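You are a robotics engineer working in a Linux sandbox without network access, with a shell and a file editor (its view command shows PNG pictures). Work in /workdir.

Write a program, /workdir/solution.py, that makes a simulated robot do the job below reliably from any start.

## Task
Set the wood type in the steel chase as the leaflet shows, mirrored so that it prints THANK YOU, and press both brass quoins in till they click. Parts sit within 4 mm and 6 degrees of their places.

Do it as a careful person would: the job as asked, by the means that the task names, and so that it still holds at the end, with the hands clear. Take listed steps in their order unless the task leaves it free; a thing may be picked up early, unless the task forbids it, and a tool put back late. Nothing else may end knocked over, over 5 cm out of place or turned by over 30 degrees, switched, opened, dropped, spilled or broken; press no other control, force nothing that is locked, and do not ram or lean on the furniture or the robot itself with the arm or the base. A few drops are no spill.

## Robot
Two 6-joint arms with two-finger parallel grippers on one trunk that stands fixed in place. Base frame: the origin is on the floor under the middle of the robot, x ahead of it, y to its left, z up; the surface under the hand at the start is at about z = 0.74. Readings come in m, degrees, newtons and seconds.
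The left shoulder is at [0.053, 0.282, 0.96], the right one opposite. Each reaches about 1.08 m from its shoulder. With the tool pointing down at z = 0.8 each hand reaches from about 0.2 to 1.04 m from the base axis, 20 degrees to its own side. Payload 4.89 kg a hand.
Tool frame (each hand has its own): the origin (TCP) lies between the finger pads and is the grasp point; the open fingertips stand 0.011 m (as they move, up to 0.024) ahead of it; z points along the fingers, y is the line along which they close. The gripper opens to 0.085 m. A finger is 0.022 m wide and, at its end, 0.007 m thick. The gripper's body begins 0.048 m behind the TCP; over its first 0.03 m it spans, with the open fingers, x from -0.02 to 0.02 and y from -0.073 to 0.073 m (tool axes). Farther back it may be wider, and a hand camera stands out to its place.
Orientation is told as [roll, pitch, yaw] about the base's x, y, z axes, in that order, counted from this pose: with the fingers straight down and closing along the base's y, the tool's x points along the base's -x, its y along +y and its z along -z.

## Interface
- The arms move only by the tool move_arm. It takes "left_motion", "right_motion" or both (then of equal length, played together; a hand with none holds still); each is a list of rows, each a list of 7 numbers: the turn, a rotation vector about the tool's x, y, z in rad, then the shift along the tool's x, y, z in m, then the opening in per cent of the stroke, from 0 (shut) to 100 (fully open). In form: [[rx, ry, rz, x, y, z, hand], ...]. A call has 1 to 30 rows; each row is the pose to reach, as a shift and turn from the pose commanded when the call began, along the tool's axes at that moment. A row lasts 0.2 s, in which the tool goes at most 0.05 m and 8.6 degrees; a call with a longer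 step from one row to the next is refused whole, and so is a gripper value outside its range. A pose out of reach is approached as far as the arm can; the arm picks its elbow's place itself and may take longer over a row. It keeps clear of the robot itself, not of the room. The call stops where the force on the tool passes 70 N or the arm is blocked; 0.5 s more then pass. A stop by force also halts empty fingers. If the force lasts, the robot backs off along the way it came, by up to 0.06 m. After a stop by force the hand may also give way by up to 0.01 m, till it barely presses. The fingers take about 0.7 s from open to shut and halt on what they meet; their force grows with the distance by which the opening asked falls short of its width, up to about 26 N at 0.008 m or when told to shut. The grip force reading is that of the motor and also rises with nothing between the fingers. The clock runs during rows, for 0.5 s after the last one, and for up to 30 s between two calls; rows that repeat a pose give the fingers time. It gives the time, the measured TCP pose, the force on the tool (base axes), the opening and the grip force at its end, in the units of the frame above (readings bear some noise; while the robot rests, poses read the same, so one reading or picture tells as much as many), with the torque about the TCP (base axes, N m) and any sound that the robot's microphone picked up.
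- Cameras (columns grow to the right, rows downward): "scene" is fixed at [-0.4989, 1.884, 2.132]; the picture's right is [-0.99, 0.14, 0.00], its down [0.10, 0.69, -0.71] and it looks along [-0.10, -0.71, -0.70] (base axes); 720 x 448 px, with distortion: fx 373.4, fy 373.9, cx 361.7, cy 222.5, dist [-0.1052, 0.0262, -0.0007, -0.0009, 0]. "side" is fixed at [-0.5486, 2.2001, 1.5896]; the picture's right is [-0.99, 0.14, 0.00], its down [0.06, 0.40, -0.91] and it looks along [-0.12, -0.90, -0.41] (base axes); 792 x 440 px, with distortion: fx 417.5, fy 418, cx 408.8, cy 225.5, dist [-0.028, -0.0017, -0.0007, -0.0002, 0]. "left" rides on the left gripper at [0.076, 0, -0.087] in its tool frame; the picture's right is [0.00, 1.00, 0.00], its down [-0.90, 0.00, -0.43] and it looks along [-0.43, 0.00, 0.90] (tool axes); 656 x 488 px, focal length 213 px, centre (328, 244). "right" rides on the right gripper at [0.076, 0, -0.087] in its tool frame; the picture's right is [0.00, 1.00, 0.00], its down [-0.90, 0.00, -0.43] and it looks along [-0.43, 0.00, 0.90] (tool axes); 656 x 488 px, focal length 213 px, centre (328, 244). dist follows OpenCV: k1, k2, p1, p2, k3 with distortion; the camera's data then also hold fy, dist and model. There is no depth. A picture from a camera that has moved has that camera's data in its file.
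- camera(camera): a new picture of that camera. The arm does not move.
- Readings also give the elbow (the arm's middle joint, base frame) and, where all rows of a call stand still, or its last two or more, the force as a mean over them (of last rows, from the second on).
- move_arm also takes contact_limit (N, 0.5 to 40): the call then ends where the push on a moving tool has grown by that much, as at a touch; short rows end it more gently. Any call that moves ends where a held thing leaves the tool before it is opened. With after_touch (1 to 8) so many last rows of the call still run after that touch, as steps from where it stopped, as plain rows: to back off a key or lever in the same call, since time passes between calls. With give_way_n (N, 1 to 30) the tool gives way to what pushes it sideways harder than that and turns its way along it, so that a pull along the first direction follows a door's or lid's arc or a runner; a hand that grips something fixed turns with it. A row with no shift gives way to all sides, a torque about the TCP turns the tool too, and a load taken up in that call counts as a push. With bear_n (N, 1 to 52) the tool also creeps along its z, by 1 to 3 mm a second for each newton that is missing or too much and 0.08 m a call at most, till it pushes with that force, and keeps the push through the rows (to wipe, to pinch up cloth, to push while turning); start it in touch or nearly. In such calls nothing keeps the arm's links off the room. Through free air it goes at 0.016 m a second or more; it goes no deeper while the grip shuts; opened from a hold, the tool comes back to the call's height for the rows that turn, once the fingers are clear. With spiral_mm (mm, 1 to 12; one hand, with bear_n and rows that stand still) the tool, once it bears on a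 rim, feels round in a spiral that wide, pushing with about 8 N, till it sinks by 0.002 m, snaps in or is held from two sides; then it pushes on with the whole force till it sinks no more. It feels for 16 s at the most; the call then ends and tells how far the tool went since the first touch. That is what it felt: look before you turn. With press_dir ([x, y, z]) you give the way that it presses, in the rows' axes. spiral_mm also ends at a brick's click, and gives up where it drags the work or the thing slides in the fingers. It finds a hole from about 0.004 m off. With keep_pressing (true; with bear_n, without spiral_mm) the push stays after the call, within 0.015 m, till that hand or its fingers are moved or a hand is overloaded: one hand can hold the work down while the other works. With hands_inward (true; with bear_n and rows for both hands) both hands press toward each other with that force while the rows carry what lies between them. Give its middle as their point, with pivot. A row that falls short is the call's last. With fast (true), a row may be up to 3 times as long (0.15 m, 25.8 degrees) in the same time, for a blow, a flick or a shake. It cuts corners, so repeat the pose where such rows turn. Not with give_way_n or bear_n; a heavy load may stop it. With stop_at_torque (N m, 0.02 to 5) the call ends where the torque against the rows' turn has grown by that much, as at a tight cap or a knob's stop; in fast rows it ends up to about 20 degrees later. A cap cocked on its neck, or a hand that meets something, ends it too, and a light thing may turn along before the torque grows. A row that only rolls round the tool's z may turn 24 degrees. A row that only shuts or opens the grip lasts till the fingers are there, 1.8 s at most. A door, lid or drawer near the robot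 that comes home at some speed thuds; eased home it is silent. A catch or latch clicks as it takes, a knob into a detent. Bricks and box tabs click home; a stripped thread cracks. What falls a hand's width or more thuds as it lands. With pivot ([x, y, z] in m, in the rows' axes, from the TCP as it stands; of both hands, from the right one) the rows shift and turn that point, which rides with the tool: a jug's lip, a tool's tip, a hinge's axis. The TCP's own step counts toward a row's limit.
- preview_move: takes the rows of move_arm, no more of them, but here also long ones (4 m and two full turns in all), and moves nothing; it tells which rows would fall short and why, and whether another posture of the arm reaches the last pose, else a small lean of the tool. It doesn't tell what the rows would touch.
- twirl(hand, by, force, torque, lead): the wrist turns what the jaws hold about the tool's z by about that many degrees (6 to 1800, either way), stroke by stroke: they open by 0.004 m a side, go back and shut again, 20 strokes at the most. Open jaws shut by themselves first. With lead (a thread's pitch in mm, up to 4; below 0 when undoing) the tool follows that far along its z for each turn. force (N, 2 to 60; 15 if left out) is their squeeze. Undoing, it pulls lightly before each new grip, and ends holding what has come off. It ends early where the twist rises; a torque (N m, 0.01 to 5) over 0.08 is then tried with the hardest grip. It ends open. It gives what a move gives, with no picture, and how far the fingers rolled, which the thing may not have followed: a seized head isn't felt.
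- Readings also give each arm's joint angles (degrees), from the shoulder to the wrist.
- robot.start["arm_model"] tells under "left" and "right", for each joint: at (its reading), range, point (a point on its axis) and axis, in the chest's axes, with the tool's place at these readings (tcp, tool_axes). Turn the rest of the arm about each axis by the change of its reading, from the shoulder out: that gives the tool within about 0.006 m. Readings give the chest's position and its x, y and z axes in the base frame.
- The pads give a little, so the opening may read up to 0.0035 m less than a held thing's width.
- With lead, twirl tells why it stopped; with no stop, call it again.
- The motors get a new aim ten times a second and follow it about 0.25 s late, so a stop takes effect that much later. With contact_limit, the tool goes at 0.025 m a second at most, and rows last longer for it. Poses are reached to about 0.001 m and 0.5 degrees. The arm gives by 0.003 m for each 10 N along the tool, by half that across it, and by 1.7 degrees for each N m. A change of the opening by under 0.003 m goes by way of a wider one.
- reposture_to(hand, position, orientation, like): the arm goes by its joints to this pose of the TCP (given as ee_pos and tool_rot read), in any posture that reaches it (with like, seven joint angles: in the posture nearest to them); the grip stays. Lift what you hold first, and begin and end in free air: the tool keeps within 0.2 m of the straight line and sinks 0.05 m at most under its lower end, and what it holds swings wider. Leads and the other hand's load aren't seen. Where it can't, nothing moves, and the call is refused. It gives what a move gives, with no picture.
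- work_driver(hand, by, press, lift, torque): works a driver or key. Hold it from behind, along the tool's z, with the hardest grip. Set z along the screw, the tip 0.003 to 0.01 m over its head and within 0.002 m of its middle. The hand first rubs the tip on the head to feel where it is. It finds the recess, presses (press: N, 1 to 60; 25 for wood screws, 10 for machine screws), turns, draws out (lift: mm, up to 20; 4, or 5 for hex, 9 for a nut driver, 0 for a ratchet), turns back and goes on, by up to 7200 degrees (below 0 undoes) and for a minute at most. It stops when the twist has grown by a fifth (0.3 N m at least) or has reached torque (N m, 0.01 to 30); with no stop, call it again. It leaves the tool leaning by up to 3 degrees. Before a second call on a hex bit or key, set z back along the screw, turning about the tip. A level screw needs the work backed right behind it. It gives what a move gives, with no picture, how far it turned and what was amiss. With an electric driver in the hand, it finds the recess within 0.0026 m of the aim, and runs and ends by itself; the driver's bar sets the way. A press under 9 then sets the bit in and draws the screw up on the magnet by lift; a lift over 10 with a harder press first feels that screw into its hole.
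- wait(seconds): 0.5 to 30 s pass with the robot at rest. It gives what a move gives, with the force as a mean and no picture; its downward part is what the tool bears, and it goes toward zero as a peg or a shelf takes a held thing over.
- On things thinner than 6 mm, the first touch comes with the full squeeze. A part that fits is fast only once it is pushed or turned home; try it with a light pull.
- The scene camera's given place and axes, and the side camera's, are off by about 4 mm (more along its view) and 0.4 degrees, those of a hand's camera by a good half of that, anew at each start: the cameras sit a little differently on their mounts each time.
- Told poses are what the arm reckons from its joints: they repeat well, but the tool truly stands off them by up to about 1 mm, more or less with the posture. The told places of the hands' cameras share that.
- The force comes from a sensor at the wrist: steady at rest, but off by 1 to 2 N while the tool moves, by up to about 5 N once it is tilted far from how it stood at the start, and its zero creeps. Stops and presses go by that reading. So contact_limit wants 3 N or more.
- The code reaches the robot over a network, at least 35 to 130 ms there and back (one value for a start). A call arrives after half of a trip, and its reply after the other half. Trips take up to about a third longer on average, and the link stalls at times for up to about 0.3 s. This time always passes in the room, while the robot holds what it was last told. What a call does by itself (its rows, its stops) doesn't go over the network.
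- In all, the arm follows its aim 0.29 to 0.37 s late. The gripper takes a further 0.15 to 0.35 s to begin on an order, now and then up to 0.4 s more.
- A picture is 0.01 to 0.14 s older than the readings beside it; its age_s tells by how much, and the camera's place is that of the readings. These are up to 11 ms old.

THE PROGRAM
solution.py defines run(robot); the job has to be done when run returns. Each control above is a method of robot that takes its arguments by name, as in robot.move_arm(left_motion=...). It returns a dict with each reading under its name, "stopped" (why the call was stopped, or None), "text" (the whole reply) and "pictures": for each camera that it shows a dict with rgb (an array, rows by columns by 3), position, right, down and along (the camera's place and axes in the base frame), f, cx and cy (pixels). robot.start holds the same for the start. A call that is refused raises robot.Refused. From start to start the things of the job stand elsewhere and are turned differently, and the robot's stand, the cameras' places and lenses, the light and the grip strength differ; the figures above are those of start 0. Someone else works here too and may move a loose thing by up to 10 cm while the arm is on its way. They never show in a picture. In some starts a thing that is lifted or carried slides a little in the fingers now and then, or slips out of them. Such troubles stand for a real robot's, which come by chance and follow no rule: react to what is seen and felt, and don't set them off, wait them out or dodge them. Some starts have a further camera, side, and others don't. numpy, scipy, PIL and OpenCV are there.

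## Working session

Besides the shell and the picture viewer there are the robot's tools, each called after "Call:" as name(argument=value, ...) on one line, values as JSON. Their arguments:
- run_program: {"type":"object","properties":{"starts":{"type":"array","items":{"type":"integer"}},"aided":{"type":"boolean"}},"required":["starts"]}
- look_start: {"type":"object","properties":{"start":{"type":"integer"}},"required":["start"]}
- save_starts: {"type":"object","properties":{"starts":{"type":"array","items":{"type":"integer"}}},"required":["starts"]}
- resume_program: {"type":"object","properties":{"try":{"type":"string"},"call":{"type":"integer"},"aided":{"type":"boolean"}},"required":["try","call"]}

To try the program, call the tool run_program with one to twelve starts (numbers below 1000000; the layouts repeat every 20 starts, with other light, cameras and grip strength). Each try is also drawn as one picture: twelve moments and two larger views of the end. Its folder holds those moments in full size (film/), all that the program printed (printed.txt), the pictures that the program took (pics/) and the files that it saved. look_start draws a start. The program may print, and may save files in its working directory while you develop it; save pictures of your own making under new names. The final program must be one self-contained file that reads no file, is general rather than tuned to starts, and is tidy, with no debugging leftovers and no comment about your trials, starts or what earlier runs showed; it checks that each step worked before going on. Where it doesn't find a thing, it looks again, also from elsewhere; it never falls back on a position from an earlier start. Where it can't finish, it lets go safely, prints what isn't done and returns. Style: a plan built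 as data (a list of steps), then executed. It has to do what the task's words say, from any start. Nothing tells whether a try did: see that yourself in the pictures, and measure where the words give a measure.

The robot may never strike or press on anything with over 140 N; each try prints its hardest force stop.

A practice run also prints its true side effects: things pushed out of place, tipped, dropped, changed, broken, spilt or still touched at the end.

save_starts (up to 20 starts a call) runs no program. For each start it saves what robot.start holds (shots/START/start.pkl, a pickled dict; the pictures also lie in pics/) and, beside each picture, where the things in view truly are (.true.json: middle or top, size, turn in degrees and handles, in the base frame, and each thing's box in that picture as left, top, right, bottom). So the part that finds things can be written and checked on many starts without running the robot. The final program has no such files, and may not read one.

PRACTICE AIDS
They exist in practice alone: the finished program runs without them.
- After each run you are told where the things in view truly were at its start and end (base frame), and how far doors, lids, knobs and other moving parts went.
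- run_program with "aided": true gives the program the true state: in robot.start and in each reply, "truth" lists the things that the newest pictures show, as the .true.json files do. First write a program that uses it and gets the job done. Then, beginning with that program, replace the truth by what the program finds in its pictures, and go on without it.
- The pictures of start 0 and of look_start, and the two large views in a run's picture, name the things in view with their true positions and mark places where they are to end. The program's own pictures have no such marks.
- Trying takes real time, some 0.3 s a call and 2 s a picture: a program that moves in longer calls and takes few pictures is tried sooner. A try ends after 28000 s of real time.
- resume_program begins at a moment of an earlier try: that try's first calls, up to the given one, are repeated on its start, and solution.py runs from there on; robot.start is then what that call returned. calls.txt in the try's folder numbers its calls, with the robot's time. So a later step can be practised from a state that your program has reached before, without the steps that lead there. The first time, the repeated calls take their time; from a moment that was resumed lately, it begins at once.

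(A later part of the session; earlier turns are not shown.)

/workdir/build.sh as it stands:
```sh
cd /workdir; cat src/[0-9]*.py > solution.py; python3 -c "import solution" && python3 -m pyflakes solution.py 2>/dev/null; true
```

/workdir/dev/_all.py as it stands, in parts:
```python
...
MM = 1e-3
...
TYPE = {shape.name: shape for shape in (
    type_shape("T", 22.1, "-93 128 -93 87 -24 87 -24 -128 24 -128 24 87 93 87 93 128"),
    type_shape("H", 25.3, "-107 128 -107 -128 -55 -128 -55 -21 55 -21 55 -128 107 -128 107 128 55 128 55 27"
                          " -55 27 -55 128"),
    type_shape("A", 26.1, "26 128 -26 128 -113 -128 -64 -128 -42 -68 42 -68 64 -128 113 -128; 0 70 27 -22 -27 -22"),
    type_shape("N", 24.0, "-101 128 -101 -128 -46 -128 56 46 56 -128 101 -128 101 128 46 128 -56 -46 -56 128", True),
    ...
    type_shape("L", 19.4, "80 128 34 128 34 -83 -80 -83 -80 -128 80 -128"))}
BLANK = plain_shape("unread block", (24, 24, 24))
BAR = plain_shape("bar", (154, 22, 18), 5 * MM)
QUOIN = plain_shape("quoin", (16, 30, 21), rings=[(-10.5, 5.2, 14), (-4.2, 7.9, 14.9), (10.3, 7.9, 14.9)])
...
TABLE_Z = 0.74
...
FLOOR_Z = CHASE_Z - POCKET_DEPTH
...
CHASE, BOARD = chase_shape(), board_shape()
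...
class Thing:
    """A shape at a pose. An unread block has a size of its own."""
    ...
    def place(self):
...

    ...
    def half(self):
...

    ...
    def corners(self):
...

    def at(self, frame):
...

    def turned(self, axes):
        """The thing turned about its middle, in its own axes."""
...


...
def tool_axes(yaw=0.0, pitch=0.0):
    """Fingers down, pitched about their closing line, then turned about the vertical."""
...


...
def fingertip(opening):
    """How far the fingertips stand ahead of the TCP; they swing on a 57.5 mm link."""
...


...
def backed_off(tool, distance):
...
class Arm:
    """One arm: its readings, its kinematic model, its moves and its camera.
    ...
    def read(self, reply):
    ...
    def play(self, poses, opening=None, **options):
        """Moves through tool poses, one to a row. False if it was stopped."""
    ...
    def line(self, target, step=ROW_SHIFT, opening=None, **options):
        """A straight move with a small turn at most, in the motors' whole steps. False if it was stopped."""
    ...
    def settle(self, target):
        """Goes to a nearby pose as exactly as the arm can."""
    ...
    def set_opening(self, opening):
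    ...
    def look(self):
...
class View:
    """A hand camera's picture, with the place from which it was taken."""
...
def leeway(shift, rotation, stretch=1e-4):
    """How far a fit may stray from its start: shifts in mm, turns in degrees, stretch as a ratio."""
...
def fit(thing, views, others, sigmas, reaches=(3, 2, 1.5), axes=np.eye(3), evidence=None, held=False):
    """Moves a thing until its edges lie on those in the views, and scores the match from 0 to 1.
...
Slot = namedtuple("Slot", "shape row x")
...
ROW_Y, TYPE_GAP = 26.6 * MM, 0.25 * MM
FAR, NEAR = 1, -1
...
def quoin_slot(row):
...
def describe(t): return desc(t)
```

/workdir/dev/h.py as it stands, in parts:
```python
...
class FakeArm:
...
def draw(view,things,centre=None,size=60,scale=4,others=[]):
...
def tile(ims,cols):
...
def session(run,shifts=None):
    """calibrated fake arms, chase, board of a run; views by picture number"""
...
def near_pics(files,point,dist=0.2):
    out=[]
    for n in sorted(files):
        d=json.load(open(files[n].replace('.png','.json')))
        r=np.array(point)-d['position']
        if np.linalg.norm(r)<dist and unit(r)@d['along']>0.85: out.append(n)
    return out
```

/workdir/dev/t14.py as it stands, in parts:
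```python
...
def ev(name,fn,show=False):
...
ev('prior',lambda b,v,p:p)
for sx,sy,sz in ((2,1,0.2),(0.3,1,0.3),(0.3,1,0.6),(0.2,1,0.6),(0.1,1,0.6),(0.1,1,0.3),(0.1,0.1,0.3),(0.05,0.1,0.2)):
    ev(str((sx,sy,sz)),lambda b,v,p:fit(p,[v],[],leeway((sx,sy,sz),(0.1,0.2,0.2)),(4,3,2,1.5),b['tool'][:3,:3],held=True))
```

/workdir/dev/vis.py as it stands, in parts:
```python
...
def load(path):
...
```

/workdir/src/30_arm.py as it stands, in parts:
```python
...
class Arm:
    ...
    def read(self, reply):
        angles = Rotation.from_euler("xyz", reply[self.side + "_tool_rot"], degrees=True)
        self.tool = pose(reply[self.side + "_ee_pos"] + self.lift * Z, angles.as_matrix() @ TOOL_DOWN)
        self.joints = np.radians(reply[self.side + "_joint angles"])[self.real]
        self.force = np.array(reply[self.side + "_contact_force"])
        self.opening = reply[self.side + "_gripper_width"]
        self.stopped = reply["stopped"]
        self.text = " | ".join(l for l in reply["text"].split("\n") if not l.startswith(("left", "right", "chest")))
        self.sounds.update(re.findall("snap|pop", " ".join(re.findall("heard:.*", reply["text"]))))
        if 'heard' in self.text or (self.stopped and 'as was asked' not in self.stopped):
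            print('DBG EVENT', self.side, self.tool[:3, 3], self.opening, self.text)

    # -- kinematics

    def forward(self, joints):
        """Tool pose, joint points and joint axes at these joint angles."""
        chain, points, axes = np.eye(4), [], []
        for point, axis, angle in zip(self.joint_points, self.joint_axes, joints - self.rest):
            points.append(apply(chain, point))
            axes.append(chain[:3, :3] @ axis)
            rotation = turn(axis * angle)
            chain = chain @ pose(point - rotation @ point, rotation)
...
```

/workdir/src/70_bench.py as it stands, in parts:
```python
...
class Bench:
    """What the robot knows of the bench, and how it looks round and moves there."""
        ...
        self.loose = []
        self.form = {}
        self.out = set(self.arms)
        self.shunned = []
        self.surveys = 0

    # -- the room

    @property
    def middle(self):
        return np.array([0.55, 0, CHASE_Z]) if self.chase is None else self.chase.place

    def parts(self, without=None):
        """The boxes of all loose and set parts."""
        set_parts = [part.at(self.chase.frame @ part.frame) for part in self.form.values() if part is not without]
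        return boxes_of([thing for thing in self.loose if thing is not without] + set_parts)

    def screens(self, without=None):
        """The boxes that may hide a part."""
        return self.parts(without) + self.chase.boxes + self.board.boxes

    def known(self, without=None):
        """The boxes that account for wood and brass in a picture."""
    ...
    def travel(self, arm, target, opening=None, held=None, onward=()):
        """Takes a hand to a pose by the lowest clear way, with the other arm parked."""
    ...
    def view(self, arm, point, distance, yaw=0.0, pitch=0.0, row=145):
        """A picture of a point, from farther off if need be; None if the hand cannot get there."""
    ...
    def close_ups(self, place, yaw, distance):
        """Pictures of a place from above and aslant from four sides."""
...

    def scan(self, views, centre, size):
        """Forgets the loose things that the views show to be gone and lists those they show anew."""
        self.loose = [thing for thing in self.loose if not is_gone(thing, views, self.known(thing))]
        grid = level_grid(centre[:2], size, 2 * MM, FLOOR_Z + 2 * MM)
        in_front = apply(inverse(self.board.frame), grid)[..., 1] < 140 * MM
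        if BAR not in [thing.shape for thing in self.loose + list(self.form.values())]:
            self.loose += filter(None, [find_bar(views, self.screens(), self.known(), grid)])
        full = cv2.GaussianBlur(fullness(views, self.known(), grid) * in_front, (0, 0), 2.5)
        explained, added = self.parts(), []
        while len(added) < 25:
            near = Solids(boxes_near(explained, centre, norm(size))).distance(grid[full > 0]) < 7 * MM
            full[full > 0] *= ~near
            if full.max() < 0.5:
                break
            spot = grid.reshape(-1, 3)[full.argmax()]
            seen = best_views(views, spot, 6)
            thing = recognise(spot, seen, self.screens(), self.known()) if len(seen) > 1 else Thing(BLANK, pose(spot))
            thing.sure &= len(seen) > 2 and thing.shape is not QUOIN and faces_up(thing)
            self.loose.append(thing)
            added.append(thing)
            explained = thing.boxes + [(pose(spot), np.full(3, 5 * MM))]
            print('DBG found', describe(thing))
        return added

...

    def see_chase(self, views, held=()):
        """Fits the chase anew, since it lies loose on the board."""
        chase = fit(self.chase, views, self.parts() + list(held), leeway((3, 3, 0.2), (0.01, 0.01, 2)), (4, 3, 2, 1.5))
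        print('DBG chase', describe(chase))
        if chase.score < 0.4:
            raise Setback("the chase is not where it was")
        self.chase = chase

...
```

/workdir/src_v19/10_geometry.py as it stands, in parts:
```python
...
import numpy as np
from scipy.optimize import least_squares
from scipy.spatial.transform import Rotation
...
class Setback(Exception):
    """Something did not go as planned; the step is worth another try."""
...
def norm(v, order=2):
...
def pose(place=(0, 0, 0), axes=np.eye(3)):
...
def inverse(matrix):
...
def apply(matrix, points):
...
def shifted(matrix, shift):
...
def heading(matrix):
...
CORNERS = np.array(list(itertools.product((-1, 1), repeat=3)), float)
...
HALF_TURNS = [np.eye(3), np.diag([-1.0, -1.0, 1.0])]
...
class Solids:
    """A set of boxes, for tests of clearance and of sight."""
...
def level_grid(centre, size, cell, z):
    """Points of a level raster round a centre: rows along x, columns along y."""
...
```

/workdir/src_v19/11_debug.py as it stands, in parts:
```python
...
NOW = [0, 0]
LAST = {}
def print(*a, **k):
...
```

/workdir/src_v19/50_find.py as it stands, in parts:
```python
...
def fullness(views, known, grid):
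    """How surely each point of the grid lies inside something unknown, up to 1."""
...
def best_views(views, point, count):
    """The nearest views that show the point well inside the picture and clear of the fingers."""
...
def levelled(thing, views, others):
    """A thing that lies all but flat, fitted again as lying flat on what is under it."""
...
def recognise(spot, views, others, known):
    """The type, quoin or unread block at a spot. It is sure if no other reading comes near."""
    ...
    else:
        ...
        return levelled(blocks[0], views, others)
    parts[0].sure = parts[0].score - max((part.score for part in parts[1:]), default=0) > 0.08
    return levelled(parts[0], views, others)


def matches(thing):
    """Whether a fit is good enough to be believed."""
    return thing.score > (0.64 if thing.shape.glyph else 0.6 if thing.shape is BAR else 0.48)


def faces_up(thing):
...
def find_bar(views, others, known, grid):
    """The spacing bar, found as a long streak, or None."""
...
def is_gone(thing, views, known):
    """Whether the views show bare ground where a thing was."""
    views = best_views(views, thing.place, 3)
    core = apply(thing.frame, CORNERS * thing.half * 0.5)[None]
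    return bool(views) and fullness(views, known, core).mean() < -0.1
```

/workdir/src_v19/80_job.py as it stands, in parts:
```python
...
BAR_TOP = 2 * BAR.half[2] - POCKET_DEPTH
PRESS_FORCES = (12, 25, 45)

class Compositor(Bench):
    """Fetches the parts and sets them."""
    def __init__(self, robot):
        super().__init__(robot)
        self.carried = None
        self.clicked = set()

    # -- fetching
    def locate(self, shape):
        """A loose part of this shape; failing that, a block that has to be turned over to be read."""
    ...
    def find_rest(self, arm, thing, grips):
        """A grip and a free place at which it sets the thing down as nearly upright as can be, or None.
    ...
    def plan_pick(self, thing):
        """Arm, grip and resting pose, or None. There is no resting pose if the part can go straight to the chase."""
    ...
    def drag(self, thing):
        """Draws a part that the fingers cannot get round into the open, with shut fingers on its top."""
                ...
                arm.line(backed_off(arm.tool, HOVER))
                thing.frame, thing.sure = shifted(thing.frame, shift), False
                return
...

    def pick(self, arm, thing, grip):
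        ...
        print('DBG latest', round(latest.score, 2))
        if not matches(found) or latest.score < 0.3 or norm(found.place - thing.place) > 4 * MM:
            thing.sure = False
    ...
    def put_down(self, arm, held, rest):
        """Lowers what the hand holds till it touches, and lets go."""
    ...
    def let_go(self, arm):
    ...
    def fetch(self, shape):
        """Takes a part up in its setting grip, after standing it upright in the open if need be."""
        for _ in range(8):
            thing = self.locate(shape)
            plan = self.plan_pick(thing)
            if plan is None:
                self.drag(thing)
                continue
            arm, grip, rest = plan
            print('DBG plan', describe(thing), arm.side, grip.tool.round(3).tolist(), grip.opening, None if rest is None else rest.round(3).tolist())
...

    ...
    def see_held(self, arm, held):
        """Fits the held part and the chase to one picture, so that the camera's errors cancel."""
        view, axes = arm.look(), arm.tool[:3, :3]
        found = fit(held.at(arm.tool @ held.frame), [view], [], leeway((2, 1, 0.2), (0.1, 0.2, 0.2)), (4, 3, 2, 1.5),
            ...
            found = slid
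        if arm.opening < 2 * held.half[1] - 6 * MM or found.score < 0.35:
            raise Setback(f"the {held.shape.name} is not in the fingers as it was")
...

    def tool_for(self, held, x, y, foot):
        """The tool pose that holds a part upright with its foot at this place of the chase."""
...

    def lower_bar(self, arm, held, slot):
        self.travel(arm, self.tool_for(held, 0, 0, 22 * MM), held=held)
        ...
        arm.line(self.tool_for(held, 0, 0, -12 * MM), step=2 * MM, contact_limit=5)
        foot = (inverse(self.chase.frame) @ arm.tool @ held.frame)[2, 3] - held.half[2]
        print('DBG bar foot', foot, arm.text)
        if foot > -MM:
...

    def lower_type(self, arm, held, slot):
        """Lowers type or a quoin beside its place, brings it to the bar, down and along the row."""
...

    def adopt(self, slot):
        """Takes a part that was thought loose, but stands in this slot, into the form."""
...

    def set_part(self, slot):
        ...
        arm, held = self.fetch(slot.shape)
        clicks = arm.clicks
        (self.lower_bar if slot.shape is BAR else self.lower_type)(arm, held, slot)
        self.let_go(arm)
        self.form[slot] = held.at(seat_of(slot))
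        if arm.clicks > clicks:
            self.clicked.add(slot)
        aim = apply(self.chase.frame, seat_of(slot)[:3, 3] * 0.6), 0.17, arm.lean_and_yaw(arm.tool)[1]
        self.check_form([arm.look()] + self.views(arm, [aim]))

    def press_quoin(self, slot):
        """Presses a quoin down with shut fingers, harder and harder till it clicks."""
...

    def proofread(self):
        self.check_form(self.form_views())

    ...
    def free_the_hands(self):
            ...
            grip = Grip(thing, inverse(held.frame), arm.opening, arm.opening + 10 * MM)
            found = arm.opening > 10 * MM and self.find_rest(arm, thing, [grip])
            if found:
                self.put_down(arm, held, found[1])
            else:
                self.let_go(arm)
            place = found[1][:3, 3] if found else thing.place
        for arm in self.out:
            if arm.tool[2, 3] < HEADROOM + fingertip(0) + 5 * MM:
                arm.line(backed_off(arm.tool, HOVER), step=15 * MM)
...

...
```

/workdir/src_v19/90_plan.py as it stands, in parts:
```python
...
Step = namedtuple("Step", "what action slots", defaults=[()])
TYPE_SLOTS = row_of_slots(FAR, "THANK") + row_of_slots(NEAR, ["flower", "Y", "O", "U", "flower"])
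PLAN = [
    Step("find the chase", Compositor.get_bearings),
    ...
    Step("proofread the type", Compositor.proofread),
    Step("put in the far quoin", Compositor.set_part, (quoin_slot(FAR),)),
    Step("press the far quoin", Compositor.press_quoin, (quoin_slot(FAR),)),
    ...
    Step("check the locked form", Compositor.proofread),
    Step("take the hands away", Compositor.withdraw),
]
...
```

```bash
cd /workdir; python3 - <<'EOF'
s=open('dev/t14.py').read()
s=s[:s.index('for sx,sy,sz')]+'''
for sx,sy,sz in ((0.5,1,1),(0.7,1,1),(1,1,1),(1,1,2),(0.5,1,0.6),(2,1,1)):
    ev(str((sx,sy,sz)),lambda b,v,p:fit(p,[v],[],leeway((sx,sy,sz),(0.1,0.2,0.2)),(5,4,3,2,1.5),b['tool'][:3,:3],held=True))
ims=[]
for b,v,p,true in cases:
    f=fit(p,[v],[],leeway((0.5,1,1),(0.1,0.2,0.2)),(5,4,3,2,1.5),b['tool'][:3,:3],held=True)
    e=b['tool'][:3,:3].T@(f.place-true[:3,3])/MM; e0=b['tool'][:3,:3].T@(p.place-true[:3,3])/MM
    if abs(e[0])>1.1 or abs(e[2])>1.7 or f.score<0.5 or abs(e0[2])>2:
        print(b['run'],b['side'],b['name'],'prior',e0,'fit',e,round(f.score,2),b['tilt']); ims.append(draw(v,[f],f.place,70,3))
cv2.imwrite('/workdir/dev/o.png',tile(ims,7)[...,::-1])
'''
open('dev/t15.py','w').write(s)
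EOF
python3 dev/t15.py
```

```text
104
prior                  type mean [ 0.06  0.06 -0.54] rms [0.61 0.45 0.93] max [1.85 1.03 3.5 ] | quoin [ 0.06  0.07 -0.07] [0.65 0.58 0.74] [1.5  1.49 1.42] | bar [1.61 1.27 0.8 ] min score 0.00
(0.5, 1, 1)            type mean [-0.02  0.14 -0.6 ] rms [0.53 0.39 0.8 ] max [1.43 0.9  1.74] | quoin [ 0.14 -0.1   0.28] [0.54 0.36 0.58] [1.24 0.66 1.35] | bar [0.94 0.98 1.4 ] min score 0.56
(0.7, 1, 1)            type mean [-0.05  0.14 -0.57] rms [0.54 0.39 0.77] max [1.45 0.91 1.72] | quoin [ 0.18 -0.1   0.23] [0.51 0.36 0.55] [1.12 0.66 1.21] | bar [0.65 0.97 1.39] min score 0.55
(1, 1, 1)              type mean [-0.07  0.14 -0.53] rms [0.55 0.39 0.76] max [1.46 0.92 1.87] | quoin [ 0.22 -0.1   0.19] [0.53 0.34 0.56] [1.   0.59 1.06] | bar [0.67 0.97 1.39] min score 0.55
(1, 1, 2)              type mean [-0.07  0.14 -0.56] rms [0.53 0.39 0.86] max [1.47 0.87 2.7 ] | quoin [ 0.07 -0.12  0.39] [0.54 0.36 0.67] [1.21 0.7  1.5 ] | bar [0.65 0.97 1.6 ] min score 0.55
(0.5, 1, 0.6)          type mean [-0.03  0.14 -0.58] rms [0.56 0.39 0.79] max [1.55 0.89 2.08] | quoin [ 0.22 -0.1   0.15] [0.52 0.35 0.53] [1.1  0.66 1.02] | bar [0.94 0.97 0.95] min score 0.54
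(2, 1, 1)              type mean [-0.1   0.14 -0.5 ] rms [0.59 0.39 0.77] max [1.44 0.86 2.1 ] | quoin [ 0.26 -0.06  0.14] [0.58 0.31 0.65] [1.24 0.62 1.03] | bar [0.68 0.96 1.39] min score 0.55
33 left A prior [-0.66  0.17 -3.5 ] fit [ 0.08 -0.27 -1.37] 0.61 1
33 left flower prior [ 0.36 -0.01 -2.8 ] fit [ 0.61  0.11 -1.32] 0.7 0
33 right U prior [-0.09 -0.75 -2.9 ] fit [ 0.47 -0.44 -1.14] 0.61 0
35 right N prior [ 1.42 -0.15 -2.3 ] fit [ 1.43 -0.08 -1.62] 0.7 1
37 right T prior [-0.15  0.35 -2.99] fit [ 0.2   0.86 -1.56] 0.68 1
37 left A prior [ 0.53 -0.79 -1.1 ] fit [ 0.03 -0.28 -1.74] 0.7 1
39 right H prior [-1.48  0.12 -0.51] fit [-1.33  0.76 -0.56] 0.64 1
39 right N prior [-0.36  0.28  0.  ] fit [-0.62  0.83 -1.72] 0.56 0
39 left O prior [ 1.85  0.05 -0.51] fit [ 1.37  0.3  -0.94] 0.7 0
39 left U prior [ 1.66  0.84 -0.7 ] fit [ 1.21  0.45 -1.26] 0.64 0
39 right flower prior [-1.42  0.93 -0.7 ] fit [-1.43  0.88 -0.69] 0.65 0
39 left quoin prior [ 1.4  -0.21  0.78] fit [1.15 0.21 0.22] 0.73 1
39 left quoin prior [1.5  1.49 0.47] fit [ 1.24  0.48 -0.17] 0.7 0
```

View /workdir/dev/o.png

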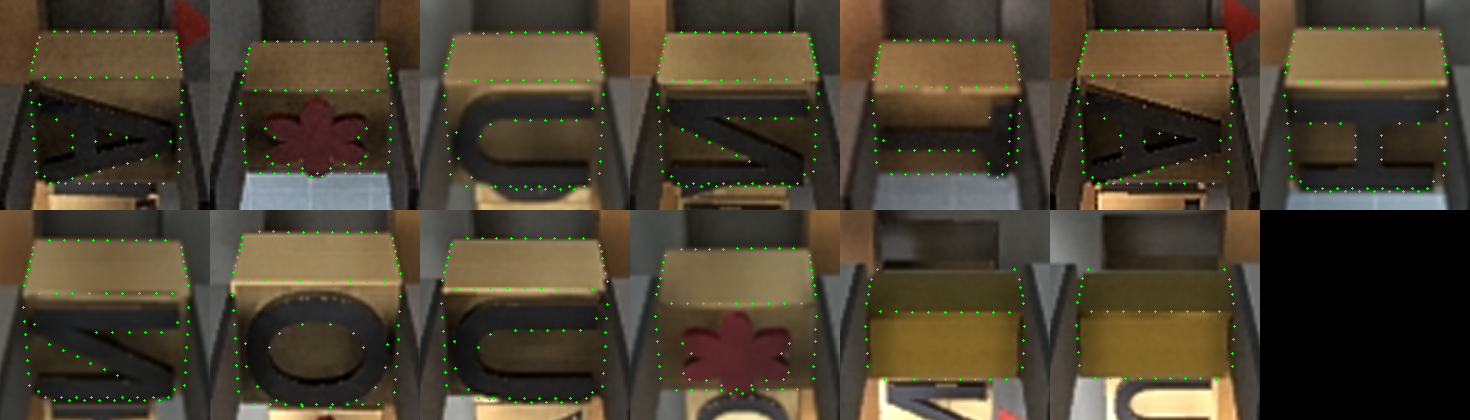

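```bash
cd /workdir; python3 - <<'EOF'
def sub(f,a,b):
    s=open(f).read(); assert s.count(a)==1,(f,a,s.count(a)); open(f,'w').write(s.replace(a,b))
def between(f,a,b,new):
    s=open(f).read(); i=s.index(a); j=s.index(b,i); open(f,'w').write(s[:i]+new+s[j:])

f='src/50_find.py'
sub(f,'''    parts[0].sure = parts[0].score - max((part.score for part in parts[1:]), default=0) > 0.08
    return levelled(parts[0], views, others)


def matches(thing):
    """Whether a fit is good enough to be believed."""
    return thing.score > (0.64 if thing.shape.glyph else 0.6 if thing.shape is BAR else 0.48)
''','''    rivals = [part for part in parts[1:] if part.score > parts[0].score - 0.08]
    parts[0].sure = not rivals
    best = levelled(parts[0], views, others)
    if not best.shape.either_way and any(rival.shape is best.shape for rival in rivals):
        best = max((best.turned(axes) for axes in HALF_TURNS), key=lambda part: sharpness(part, views, others))
    return best


def sharpness(thing, views, others):
    """The match of the edges, fitted view by view. It is fine enough to tell an H from one upside down."""
    return sum(fit(thing, [view], others, leeway((1, 1, 0.1), (0.1, 0.1, 1))).score for view in views)


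def matches(thing, slack=0.0):
    """Whether a fit is good enough to be believed."""
    return thing.score + slack > (0.64 if thing.shape.glyph else 0.6 if thing.shape is BAR else 0.48)
''')
sub(f,'''    views = best_views(views, thing.place, 3)
    core = apply(thing.frame, CORNERS * thing.half * 0.5)[None]
    return bool(views) and fullness(views, known, core).mean() < -0.1
''','''    core = apply(thing.frame, CORNERS * thing.half * 0.5)[None]
    return fullness(best_views(views, thing.place, 3), known, core).mean() < -0.1
''')

f='src/10_geometry.py'
sub(f,'from scipy.optimize','from scipy.ndimage import gaussian_filter\nfrom scipy.optimize')

f='src/70_bench.py'
between(f,'    def scan(self','    def see_chase','''    def scan(self, views, centre, size, levels=(FLOOR_Z + 2 * MM,)):
        """Forgets the loose things that the views show to be gone, and lists and gives those they show anew."""
        self.loose = [thing for thing in self.loose if not is_gone(thing, views, self.known(thing))]
        grids = np.array([level_grid(centre[:2], size, 2 * MM, z) for z in levels])
        in_front = apply(inverse(self.board.frame), grids)[..., 1] < 140 * MM
        before = len(self.loose)
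        if BAR not in [thing.shape for thing in self.loose + list(self.form.values())]:
            self.loose += filter(None, [find_bar(views, self.screens(), self.known(), grids[len(grids) // 3])])
        full = gaussian_filter([fullness(views, self.known(), grid) for grid in grids] * in_front, (1, 2.5, 2.5))
        spots = grids[full > 0.5][np.argsort(-full[full > 0.5])]
        explained = self.parts()
        for _ in range(40):
            spots = spots[Solids(explained).distance(spots) > 7 * MM]
            if not len(spots):
                break
            explained = [(pose(spots[0]), np.full(3, 5 * MM))]
            if fullness(views, self.known(), spots[:1, None] + 3 * MM * CORNERS).mean() > 0.3:
                self.loose.append(self.identify(spots[0], best_views(views, spots[0], 6)))
                explained += self.loose[-1].boxes
                print('DBG found', describe(self.loose[-1]), spots[0])
        return self.loose[before:]

    def identify(self, spot, views):
        thing = recognise(spot, views, self.screens(), self.known()) if len(views) > 1 else Thing(BLANK, pose(spot))
        thing.sure &= len(views) > 2 and thing.shape is not QUOIN and faces_up(thing)
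        return thing

    def examine(self, thing):
        """Looks closely at a doubtful thing from all sides, and lists it anew. It may lie on other things."""
        level = np.abs(thing.frame[2, :3]).argmin()
        distance, span = (0.22, 0.36) if thing.shape is BAR else (0.16, 0.22)
        views = self.close_ups(thing.place, np.arctan2(thing.frame[1, level], thing.frame[0, level]), distance)
        self.loose.remove(thing)
        for found in self.scan(views, thing.place, (span, span), TABLE_Z + np.arange(6, 57, 5) * MM):
            found.sure |= norm((found.place - thing.place)[:2]) < 25 * MM

''')

f='src/80_job.py'
sub(f,'PRESS_FORCES = (12, 25, 45)','PRESS_FORCES = (12, 12, 12, 25, 25, 45)')
sub(f,'''        self.carried = None
        self.clicked = set()
''','''        self.carried = None
''')
sub(f,"if not matches(found) or latest.score < 0.3 or","if not matches(found, 0.1) or latest.score < 0.35 or")
sub(f,'''        for _ in range(8):
            thing = self.locate(shape)
            plan = self.plan_pick(thing)
            if plan is None:
                self.drag(thing)
                continue
''','''        cramped = False
        for _ in range(10):
            thing = self.locate(shape)
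            plan = self.plan_pick(thing)
            if plan is None:
                thing.sure = False
                if cramped:
                    self.drag(thing)
                cramped = True
                continue
''')
sub(f,"thing.frame, thing.sure = shifted(thing.frame, shift), False","thing.frame = shifted(thing.frame, shift)")
between(f,'        view, axes = arm.look(), arm.tool[:3, :3]','        if arm.opening < 2 * held.half[1]','''        view = arm.look()
        found = fit(held.at(arm.tool @ held.frame), [view], [], leeway(1, (0.1, 0.2, 0.2)), (5, 4, 3, 2, 1.5),
                    arm.tool[:3, :3], held=True)
        print('DBG held', arm.opening, round(found.score, 2), (((inverse(arm.tool) @ found.frame) - held.frame)[:3, 3] / MM).round(2))
''')
between(f,'    def lower_type','    def adopt','''    def carry_round(self, arm, held, slot):
        """Brings a part to the outer side of its row without passing over set type, on which it might fall."""
        x, y, _ = apply(inverse(self.chase.frame), arm.tool[:3, 3]) * (1, slot.row, 1) / MM
        end = np.copysign(110, x)
        stops = [(end, -75)] * (y < -45 and abs(x) < 100) + [(end, 75)] * (y < 45) + [(slot.x / MM, 75)]
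        if len(self.form) > 1 and (abs(x) > 87 or abs(y) > 58):
            for x, y in stops:
                with suppress(OutOfReach):
                    self.travel(arm, self.tool_for(held, x * MM, slot.row * y * MM, 23 * MM), held=held)

    def lower_type(self, arm, held, slot):
        """Lowers type or a quoin beside its place, brings it to the bar, down and along the row."""
        row = [part.place[0] - part.half[0] for other, part in self.form.items() if other.row == slot.row]
        beside, outer = min(slot.x, min(row, default=1) - held.half[0]) - 3 * MM, slot.row * (ROW_Y + 1.5 * MM)
        self.carry_round(arm, held, slot)
        self.travel(arm, self.tool_for(held, beside, outer, 23 * MM), held=held)
        self.see_held(arm, held)
        arm.settle(self.tool_for(held, beside, outer, 17 * MM))
        if not arm.line(self.tool_for(held, beside, outer, 3 * MM), contact_limit=5):
            raise Setback(f"the {held.shape.name} met something over its slot")
        tips = apply(inverse(held.frame), fingertip(2 * held.half[1]) * Z)[2] + held.half[2]
        deepest = BAR_TOP + MM - tips
        for aside, inward in QUOIN_ENTRIES if slot.shape is QUOIN else TYPE_ENTRIES:
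            x, y = beside + aside * MM, slot.row * (ROW_Y - inward * MM)
            arm.settle(self.tool_for(held, x, y, 3 * MM))
            arm.line(self.tool_for(held, x, y, deepest), step=2 * MM, contact_limit=5)
            foot = self.foot_of(arm, held)
            print('DBG lowered', ((inverse(self.chase.frame) @ arm.tool @ held.frame)[:3, 3] / MM).round(1), round(foot / MM, 1), round(deepest / MM, 1), arm.stopped, arm.force)
            if foot < -1.5 * MM:
                arm.settle(self.tool_for(held, slot.x, y, max(deepest, foot + MM * bool(arm.stopped))))
                print('DBG slid', ((inverse(self.chase.frame) @ arm.tool @ held.frame)[:3, 3] / MM).round(1), slot.x, arm.force)
                return
        raise Setback(f"the {held.shape.name} does not go into its slot")

''')
sub(f,'''    def lower_bar(self''','''    def foot_of(self, arm, held):
        """The height of a held part's foot over the chase's rim."""
        return (inverse(self.chase.frame) @ arm.tool @ held.frame)[2, 3] - held.half[2]

    def lower_bar(self''')
sub(f,'''        foot = (inverse(self.chase.frame) @ arm.tool @ held.frame)[2, 3] - held.half[2]
        print('DBG bar foot''','''        foot = self.foot_of(arm, held)
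        print('DBG bar foot''')
sub(f,'PRESS_FORCES =','TYPE_ENTRIES = [(1, 0.5), (0, 1.2), (-1, -0.3), (-2, 1.8)]\nQUOIN_ENTRIES = [(3, 0), (4.5, 0.8), (2, -0.8), (3.5, 1.5)]\nPRESS_FORCES =')
sub(f,'''        clicks = arm.clicks
        (self.lower_bar''','''        (self.lower_bar''')
sub(f,'''        if arm.clicks > clicks:
            self.clicked.add(slot)
        aim =''','''        aim =''')
between(f,'    def press_quoin','    def proofread','''    def heard(self, sound):
        return sum(arm.sounds[sound] for arm in self.arms)

    def press(self, slot, force):
        """Presses a quoin down with shut fingers."""
        arm, quoin = next(iter(self.out), self.arms[0]), self.form[slot]
        top = apply(self.chase.frame, quoin.place + quoin.half[2] * Z - 2 * MM * X)
        tool = pose(top + fingertip(0) * Z, tool_axes(heading(self.chase.frame) + np.pi / 2))
        self.travel(arm, backed_off(tool, 20 * MM), 0.0)
        arm.settle(backed_off(tool, 8 * MM))
        arm.line(backed_off(tool, -8 * MM), step=2 * MM, contact_limit=5)
        print('DBG touch', arm.tool[:3, 3] - fingertip(0) * Z, top, arm.force)
        arm.play([arm.tool] * 8, bear_n=force)
        print('DBG press', force, arm.tool[:3, 3] - fingertip(0) * Z, arm.force)
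        arm.line(backed_off(arm.tool, 30 * MM), step=10 * MM)

    def lock(self, *slots):
        """Presses quoins, harder if need be, till all that are in have clicked and none has sprung out again.

        A quoin snaps as it takes and pops as it lets go. The last of the slots is the one to be pressed first.
        """
        for force, slot in itertools.product(PRESS_FORCES, slots[::-1]):
            self.press(slot, force)
            if self.heard("snap") - self.heard("pop") >= len(slots):
                return
        raise Setback("a quoin does not click")

''')
EOF
grep -n "clicks\|clicked" src/*.py
```

```text
src/80_job.py:290:        """Presses quoins, harder if need be, till all that are in have clicked and none has sprung out again.
src/90_plan.py:41:        print("THANK YOU is set and both quoins have clicked.")
```

```bash
cd /workdir; python3 - <<'EOF'
def sub(f,a,b):
    s=open(f).read(); assert s.count(a)==1,(f,a,s.count(a)); open(f,'w').write(s.replace(a,b))
def between(f,a,b,new):
    s=open(f).read(); i=s.index(a); j=s.index(b,i); open(f,'w').write(s[:i]+new+s[j:])
f='src/80_job.py'
between(f,'    def heard','    def press(','''    @property
    def latched(self):
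        """How many quoins hold. A quoin snaps as it takes and pops if it lets go."""
        return sum(arm.sounds["snap"] - arm.sounds["pop"] for arm in self.arms)

''')
between(f,'    def lock','    def proofread','''    def lock(self, *slots):
        """Presses these quoins in turn, harder if need be, till all of them hold."""
        for force, slot in itertools.product(PRESS_FORCES, slots):
            if self.latched < len(slots):
                self.press(slot, force)
        if self.latched < len(slots):
            raise Setback("a quoin does not click home")

''')
sub(f,'''            found = arm.opening > 10 * MM and self.find_rest(arm, thing, [grip])
            if found:
                self.put_down(arm, held, found[1])
            else:
                self.let_go(arm)
''','''            found = arm.opening > 10 * MM and self.find_rest(arm, thing, [grip])
            if found:
                self.put_down(arm, held, found[1])
            else:
                if arm.opening > 10 * MM:
                    arm.line(shifted(arm.tool, (TABLE_Z - thing.corners[:, 2].min()) * Z), step=4 * MM, contact_limit=4)
                self.let_go(arm)
''')
f='src/70_bench.py'
sub(f,'''        full = gaussian_filter([fullness(views, self.known(), grid) for grid in grids] * in_front, (1, 2.5, 2.5))
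''','''        full = np.array([fullness(views, self.known(), grid) for grid in grids])
        full = gaussian_filter(full * in_front, (1, 2.5, 2.5))
''')
f='src/90_plan.py'
between(f,'    Step("put in the far quoin"','    Step("take the hands','''    Step("put in the far quoin", Compositor.set_part, (FAR_QUOIN,)),
    Step("press the far quoin", Compositor.lock, (FAR_QUOIN,)),
    Step("put in the near quoin", Compositor.set_part, (NEAR_QUOIN,)),
    Step("press the near quoin", Compositor.lock, (NEAR_QUOIN, FAR_QUOIN)),
    Step("proofread the locked form", Compositor.proofread),
    Step("make sure that both quoins still hold", Compositor.lock, (NEAR_QUOIN, FAR_QUOIN)),
''')
sub(f,'PLAN = [','FAR_QUOIN, NEAR_QUOIN = quoin_slot(FAR), quoin_slot(NEAR)\nPLAN = [')
open('src/89_debug.py','w').write('''

CHAOS = 0.0
import random
_follow, _init = Arm.follow, Compositor.__init__


def init(self, robot):
    _init(self, robot)
    LAST['c'] = self
    LAST['drops'] = Counter()
    random.seed(str(robot.start['left_ee_pos']) + str(robot.start['right_ee_pos']))


def follow(self, way, opening=None):
    c = LAST['c']
    if c.carried and c.carried[0] is self and len(way) > 3 and LAST['drops'][len(c.form)] < 2 and random.random() < CHAOS:
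        LAST['drops'][len(c.form)] += 1
        k = random.randrange(1, len(way) - 1)
        _follow(self, way[:k], opening)
        self.play(way[k:k + 3], 60 * MM)
        self.set_opening(0.0)
        print('DBG EVENT chaos drop', c.carried[1].shape.name, self.tool[:3, 3])
        raise Setback('chaos')
    return _follow(self, way, opening)


Arm.follow, Compositor.__init__ = follow, init
''')
EOF
sh build.sh
cat > dev/t16.py <<'EOF'
# replay examine on recorded views
exec(open('/workdir/dev/h.py').read())
def bench(run):
    c,b,ns,get,files=session(run)
    B=Bench.__new__(Bench); B.chase,B.board,B.loose,B.form=c,b,[],{}
    return B,get,files
if __name__=='__main__':
    B,get,files=bench('019_start33')
    P=np.array([0.4955,0.0623,0.774]); nn=near_pics(files,P,0.175); print(nn)
EOF
python3 dev/t16.py; grep -n "camera" runs/019_start33/calls.txt | awk '{print $1}' | cut -d: -f2 | awk '$1>460 && $1<490' | tr '\n' ' '; grep -E "chase chase" runs/019_start33/dbg.txt | grep -E "^\[4[0-9][0-9]"
```

```text
[147, 148, 151, 155, 193, 265, 266, 279, 298, 299, 307, 390, 423, 430, 443, 444, 453, 457, 475, 476, 485, 488, 509, 514, 517, 520, 523, 526, 530, 533, 542, 545, 546, 555, 558, 578, 579, 588, 595, 598, 601, 604, 673, 715, 721, 727, 774, 858, 864, 876]
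461 465 470 473 476 479 482 485 488 [403 438] DBG chase chase  [539.2  50.4 764.7] yaw  -90.0 up [0. 0. 1.] s 0.82 False
[418 452] DBG chase chase  [539.1  48.8 764.7] yaw  -89.8 up [0. 0. 1.] s 0.83 False
[434 471] DBG chase chase  [539.2  48.6 764.7] yaw  -89.5 up [ 0. -0.  1.] s 0.83 False
[448 484] DBG chase chase  [539.   48.7 764.8] yaw  -89.7 up [ 0. -0.  1.] s 0.85 False
[485 529] DBG chase chase  [538.9  48.6 764.9] yaw  -89.9 up [0. 0. 1.] s 0.76 False
```

```bash
cd /workdir; cat >> src/89_debug.py <<'EOF'


import pickle
_scan, _vinit = Bench.scan, View.__init__


def vinit(self, picture, arm):
    _vinit(self, picture, arm)
    self.opening, self.truth = arm.opening, LAST['reply'].get('truth')


def scan(self, views, *args):
    pack = lambda t: (t.shape.name, t.frame, t.stretch, t.score, t.sure)
    with open('scans.pkl', 'ab') as f:
        pickle.dump(dict(call=NOW[0], views=[(v.arm.side, v.told, v.opening) for v in views], args=args, truth=[v.truth for v in views],
                         arms={a.side: (a.camera_shift, a.mount, a.grey) for a in self.arms}, loose=[pack(t) for t in self.loose],
                         form=[((s.shape.name, s.row, s.x), pack(t)) for s, t in self.form.items()], chase=self.chase.frame, board=self.board.frame), f)
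    return _scan(self, views, *args)


Bench.scan, View.__init__ = scan, vinit
EOF
sed -i 's/^CHAOS = .*/CHAOS = 0.25/' src/89_debug.py; sh build.sh
cat > dev/scans.py <<'EOF'
exec(open('/workdir/dev/h.py').read())
SH={**TYPE,'bar':BAR,'quoin':QUOIN,'unread block':BLANK}
def scans(run):
    out=[]
    with open(f'/workdir/runs/{run}/scans.pkl','rb') as f:
        while True:
            try: out.append(pickle.load(f))
            except EOFError: return out
_idx={}
def pic_index(run):
    if run not in _idx:
        fs=[f for f in glob.glob(f'/workdir/runs/{run}/pics/*.json') if re.search(r'(left|right)\.json',f)]
        fs.sort(key=lambda f:int(os.path.basename(f).split('_')[0]))
        _idx[run]=(fs,np.array([json.load(open(f))['position'] for f in fs]))
    return _idx[run]
def restore(run,s):
    fs,P=pic_index(run); views=[]
    for side,told,opening in s['views']:
        A=FakeArm(side); A.camera_shift,A.mount,A.grey=s['arms'][side]; A.opening=opening
        d=np.linalg.norm(P-told[:3,3],axis=1); ks=np.flatnonzero(d<=d.min()+1e-7)
        k=min(ks,key=lambda k:abs(int(os.path.basename(fs[k]).split('_')[0])-s['call']*1.06))
        v=View(load(fs[k].replace('.json','.png')),A); v.file=os.path.basename(fs[k]); views.append(v)
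    un=lambda p:Thing(SH[p[0]],p[1],p[2],p[3],p[4])
    B=Compositor.__new__(Compositor); B.chase,B.board=Thing(CHASE,s['chase']),Thing(BOARD,s['board'])
    B.loose=[un(p) for p in s['loose']]; B.form={Slot(SH[k[0]],k[1],k[2]):un(p) for k,p in s['form']}
    return B,views
def at_call(run,call): 
    s=min(scans(run),key=lambda s:abs(s['call']-call)); return (s,*restore(run,s))
def truth_near(s,r=0.08):
    seen={}
    for T in s['truth']:
        for t in T or []:
            if norm((np.array(t['centre'])-s['args'][0])[:2])<r: seen[(t['name'],tuple(t['centre']))]=t
    return [(t['name'],t['centre'],t['yaw'],t['tilt']) for t in seen.values()]
def show(views,things,centre,size=90,scale=3,cols=5,name='o'):
    cv2.imwrite(f'/workdir/dev/{name}.png',tile([draw(v,things,centre,size,scale) for v in views],cols)[...,::-1])
EOF
```

```text
(no output)
```

Call:
run_program(starts=[5,10,11], aided=true)

```text
start 5: the program crashed; ended at 4 s after 5 calls; force stops 0; side effects: none; picture: runs/021_start5/film.png
truly, at the start (base frame, m): spacing bar middle [0.697, 0.005, 0.758], turned -87.0 degrees; letter t block middle [0.561, 0.117, 0.761], turned -122.0 degrees; letter h block middle [0.563, -0.179, 0.761], turned -50.0 degrees; letter a block middle [0.694, 0.145, 0.761], turned -103.0 degrees; letter n block middle [0.362, 0.037, 0.752], turned 173.0 degrees; letter k block middle [0.553, 0.281, 0.761], turned 66.0 degrees; flower type block middle [0.592, -0.121, 0.761], turned -159.0 degrees; letter y block middle [0.721, 0.204, 0.761], turned 12.0 degrees; letter o block middle [0.414, 0.221, 0.752], turned 86.0 degrees; letter u block middle [0.669, -0.102, 0.761], turned 170.0 degrees; flower type block middle [0.433, -0.3, 0.752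], turned 40.0 degrees; brass quoin middle [0.379, -0.026, 0.75], turned 93.0 degrees; brass quoin middle [0.408, 0.085, 0.75], turned 58.0 degrees; letter e block middle [0.659, -0.225, 0.761], turned 86.0 degrees; letter l block middle [0.579, 0.225, 0.761], turned -85.0 degrees; steel chase middle [0.539, 0.0, 0.756], turned -90.0 degrees
truly, at the end (base frame, m): spacing bar middle [0.697, 0.005, 0.758], turned -87.0 degrees; letter t block middle [0.561, 0.117, 0.761], turned -122.0 degrees; letter h block middle [0.563, -0.179, 0.761], turned -50.0 degrees; letter a block middle [0.694, 0.145, 0.761], turned -103.0 degrees; letter n block middle [0.362, 0.037, 0.752], turned 173.0 degrees; letter k block middle [0.553, 0.281, 0.761], turned 66.0 degrees; flower type block middle [0.592, -0.121, 0.761], turned -159.0 degrees; letter y block middle [0.721, 0.204, 0.761], turned 12.0 degrees; letter o block middle [0.414, 0.221, 0.752], turned 86.0 degrees; letter u block middle [0.669, -0.102, 0.761], turned 170.0 degrees; flower type block middle [0.433, -0.3, 0.752], turned 40.0 degrees; brass quoin middle [0.379, -0.026, 0.75], turned 93.0 degrees; brass quoin middle [0.408, 0.085, 0.75], turned 58.0 degrees; greeting work board middle [0.599, 0.0, 0.755], turned -90.0 degrees; steel chase middle [0.539, 0.0, 0.756], turned -90.0 degrees; greeting leaflet middle [0.881, 0.025, 0.873], turned -90.0 degrees
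Traceback (most recent call last):
  File "solution.py", line 1866, in run
    step.action(compositor, *step.slots)
    ~~~~~~~~~~~^^^^^^^^^^^^^^^^^^^^^^^^^
  File "solution.py", line 1300, in get_bearings
    self.find_the_chase()
    ~~~~~~~~~~~~~~~~~~~^^
  File "solution.py", line 1319, in find_the_chase
    view = self.view(self.arms_for(point)[0], point, 0.28, yaw * DEG)
  File "solution.py", line 1284, in view
    return arm.look()
           ~~~~~~~~^^
  File "solution.py", line 573, in look
    self.read(reply)
    ~~~~~~~~~^^^^^^^
  File "solution.py", line 454, in read
    angles = Rotation.from_euler("xyz", reply[self.side + "_tool_rot"], degrees=True)
                                        ~~~~~^^^^^^^^^^^^^^^^^^^^^^^^^
KeyError: 'left_tool_rot'

start 10: the program crashed; ended at 5 s after 5 calls; force stops 0; side effects: none; picture: runs/021_start10/film.png
truly, at the start (base frame, m): spacing bar middle [0.687, -0.021, 0.758], turned 92.0 degrees; letter t block middle [0.549, -0.373, 0.761], turned 79.0 degrees; letter h block middle [0.435, -0.32, 0.757], turned -108.0 degrees; letter a block middle [0.514, 0.134, 0.761], turned -177.0 degrees; letter n block middle [0.427, 0.208, 0.752], turned -127.0 degrees; letter k block middle [0.58, 0.061, 0.761], turned -86.0 degrees; flower type block middle [0.687, -0.172, 0.761], turned -64.0 degrees; letter y block middle [0.72, 0.111, 0.761], turned 2.0 degrees; letter o block middle [0.634, -0.049, 0.761], turned 40.0 degrees; letter u block middle [0.634, -0.104, 0.761], turned 29.0 degrees; flower type block middle [0.514, -0.321, 0.761], turned 83.0 degrees; brass quoin middle [0.401, 0.043, 0.75], turned -22.0 degrees; brass quoin middle [0.428, -0.215, 0.75], turned -66.0 degrees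; letter e block middle [0.659, -0.325, 0.761], turned 86.0 degrees; letter l block middle [0.579, 0.125, 0.761], turned -85.0 degrees; greeting work board middle [0.599, -0.1, 0.755], turned -90.0 degrees
truly, at the end (base frame, m): spacing bar middle [0.687, -0.021, 0.758], turned 92.0 degrees; letter t block middle [0.549, -0.373, 0.761], turned 79.0 degrees; letter h block middle [0.435, -0.32, 0.757], turned -108.0 degrees; letter a block middle [0.514, 0.134, 0.761], turned -177.0 degrees; letter n block middle [0.427, 0.208, 0.752], turned -127.0 degrees; letter k block middle [0.58, 0.061, 0.761], turned -86.0 degrees; flower type block middle [0.687, -0.172, 0.761], turned -64.0 degrees; letter y block middle [0.72, 0.111, 0.761], turned 2.0 degrees; letter o block middle [0.634, -0.049, 0.761], turned 40.0 degrees; letter u block middle [0.634, -0.104, 0.761], turned 29.0 degrees; flower type block middle [0.514, -0.321, 0.761], turned 83.0 degrees; brass quoin middle [0.401, 0.043, 0.75], turned -22.0 degrees; brass quoin middle [0.428, -0.215, 0.75], turned -66.0 degrees; greeting work board middle [0.599, -0.1, 0.755], turned -90.0 degrees; letter l block middle [0.579, 0.125, 0.761], turned -85.0 degrees; steel chase middle [0.539, -0.1, 0.756], turned -90.0 degrees
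Traceback (most recent call last):
  File "solution.py", line 1866, in run
    step.action(compositor, *step.slots)
    ~~~~~~~~~~~^^^^^^^^^^^^^^^^^^^^^^^^^
  File "solution.py", line 1300, in get_bearings
    self.find_the_chase()
    ~~~~~~~~~~~~~~~~~~~^^
  File "solution.py", line 1319, in find_the_chase
    view = self.view(self.arms_for(point)[0], point, 0.28, yaw * DEG)
  File "solution.py", line 1284, in view
    return arm.look()
           ~~~~~~~~^^
  File "solution.py", line 573, in look
    self.read(reply)
    ~~~~~~~~~^^^^^^^
  File "solution.py", line 454, in read
    angles = Rotation.from_euler("xyz", reply[self.side + "_tool_rot"], degrees=True)
                                        ~~~~~^^^^^^^^^^^^^^^^^^^^^^^^^
KeyError: 'left_tool_rot'

start 11: the program crashed; ended at 4 s after 5 calls; force stops 0; side effects: none; picture: runs/021_start11/film.png
truly, at the start (base frame, m): spacing bar middle [0.697, 0.055, 0.758], turned -87.0 degrees; letter t block middle [0.342, -0.039, 0.752], turned -89.0 degrees; letter h block middle [0.498, -0.223, 0.761], turned 177.0 degrees; letter a block middle [0.605, -0.086, 0.761], turned 10.0 degrees; letter n block middle [0.559, 0.177, 0.761], turned -51.0 degrees; letter k block middle [0.337, 0.204, 0.752], turned -179.0 degrees; flower type block middle [0.713, -0.054, 0.761], turned -111.0 degrees; letter y block middle [0.699, 0.361, 0.757], turned 5.0 degrees; letter o block middle [0.611, 0.34, 0.761], turned 106.0 degrees; letter u block middle [0.333, -0.126, 0.752], turned -73.0 degrees; flower type block middle [0.539, -0.224, 0.761], turned -27.0 degrees; brass quoin middle [0.434, 0.158, 0.75], turned -87.0 degrees; brass quoin middle [0.528, -0.135, 0.759], turned -11.0 degrees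; letter l block middle [0.579, 0.275, 0.761], turned -85.0 degrees; greeting work board middle [0.599, 0.05, 0.755], turned -90.0 degrees; steel chase middle [0.539, 0.05, 0.756], turned -90.0 degrees
truly, at the end (base frame, m): spacing bar middle [0.697, 0.055, 0.758], turned -87.0 degrees; letter t block middle [0.342, -0.039, 0.752], turned -89.0 degrees; letter h block middle [0.498, -0.223, 0.761], turned 177.0 degrees; letter a block middle [0.605, -0.086, 0.761], turned 10.0 degrees; letter n block middle [0.559, 0.177, 0.761], turned -51.0 degrees; letter k block middle [0.337, 0.204, 0.752], turned -179.0 degrees; flower type block middle [0.713, -0.054, 0.761], turned -111.0 degrees; letter y block middle [0.699, 0.361, 0.757], turned 5.0 degrees; letter o block middle [0.611, 0.34, 0.761], turned 106.0 degrees; letter u block middle [0.333, -0.126, 0.752], turned -73.0 degrees; flower type block middle [0.539, -0.224, 0.761], turned -27.0 degrees; brass quoin middle [0.434, 0.158, 0.75], turned -87.0 degrees; brass quoin middle [0.528, -0.135, 0.759], turned -11.0 degrees; greeting work board middle [0.599, 0.05, 0.755], turned -90.0 degrees; steel chase middle [0.539, 0.05, 0.756], turned -90.0 degrees; letter e block middle [0.659, -0.175, 0.761], turned 86.0 degrees
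Traceback (most recent call last):
  File "solution.py", line 1866, in run
    step.action(compositor, *step.slots)
    ~~~~~~~~~~~^^^^^^^^^^^^^^^^^^^^^^^^^
  File "solution.py", line 1300, in get_bearings
    self.find_the_chase()
    ~~~~~~~~~~~~~~~~~~~^^
  File "solution.py", line 1319, in find_the_chase
    view = self.view(self.arms_for(point)[0], point, 0.28, yaw * DEG)
  File "solution.py", line 1284, in view
    return arm.look()
           ~~~~~~~~^^
  File "solution.py", line 573, in look
    self.read(reply)
    ~~~~~~~~~^^^^^^^
  File "solution.py", line 454, in read
    angles = Rotation.from_euler("xyz", reply[self.side + "_tool_rot"], degrees=True)
                                        ~~~~~^^^^^^^^^^^^^^^^^^^^^^^^^
KeyError: 'left_tool_rot'
```

```bash
cd /workdir; python3 - <<'EOF'
def sub(f,a,b):
    s=open(f).read(); assert s.count(a)==1,(f,a,s.count(a)); open(f,'w').write(s.replace(a,b))
f='src/30_arm.py'
sub(f,'''        self.read(reply)
        return View''','''        self.listen(reply)
        return View''')
sub(f,'''        self.sounds.update(re.findall("snap|pop", " ".join(re.findall("heard:.*", reply["text"]))))
''','''        self.listen(reply)
''')
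sub(f,'''    # -- kinematics
''','''    def listen(self, reply):
        self.sounds.update(re.findall("snap|pop", " ".join(re.findall("heard:.*", reply["text"]))))

    # -- kinematics
''')
EOF
sh build.sh
```

```text
(no output)
```

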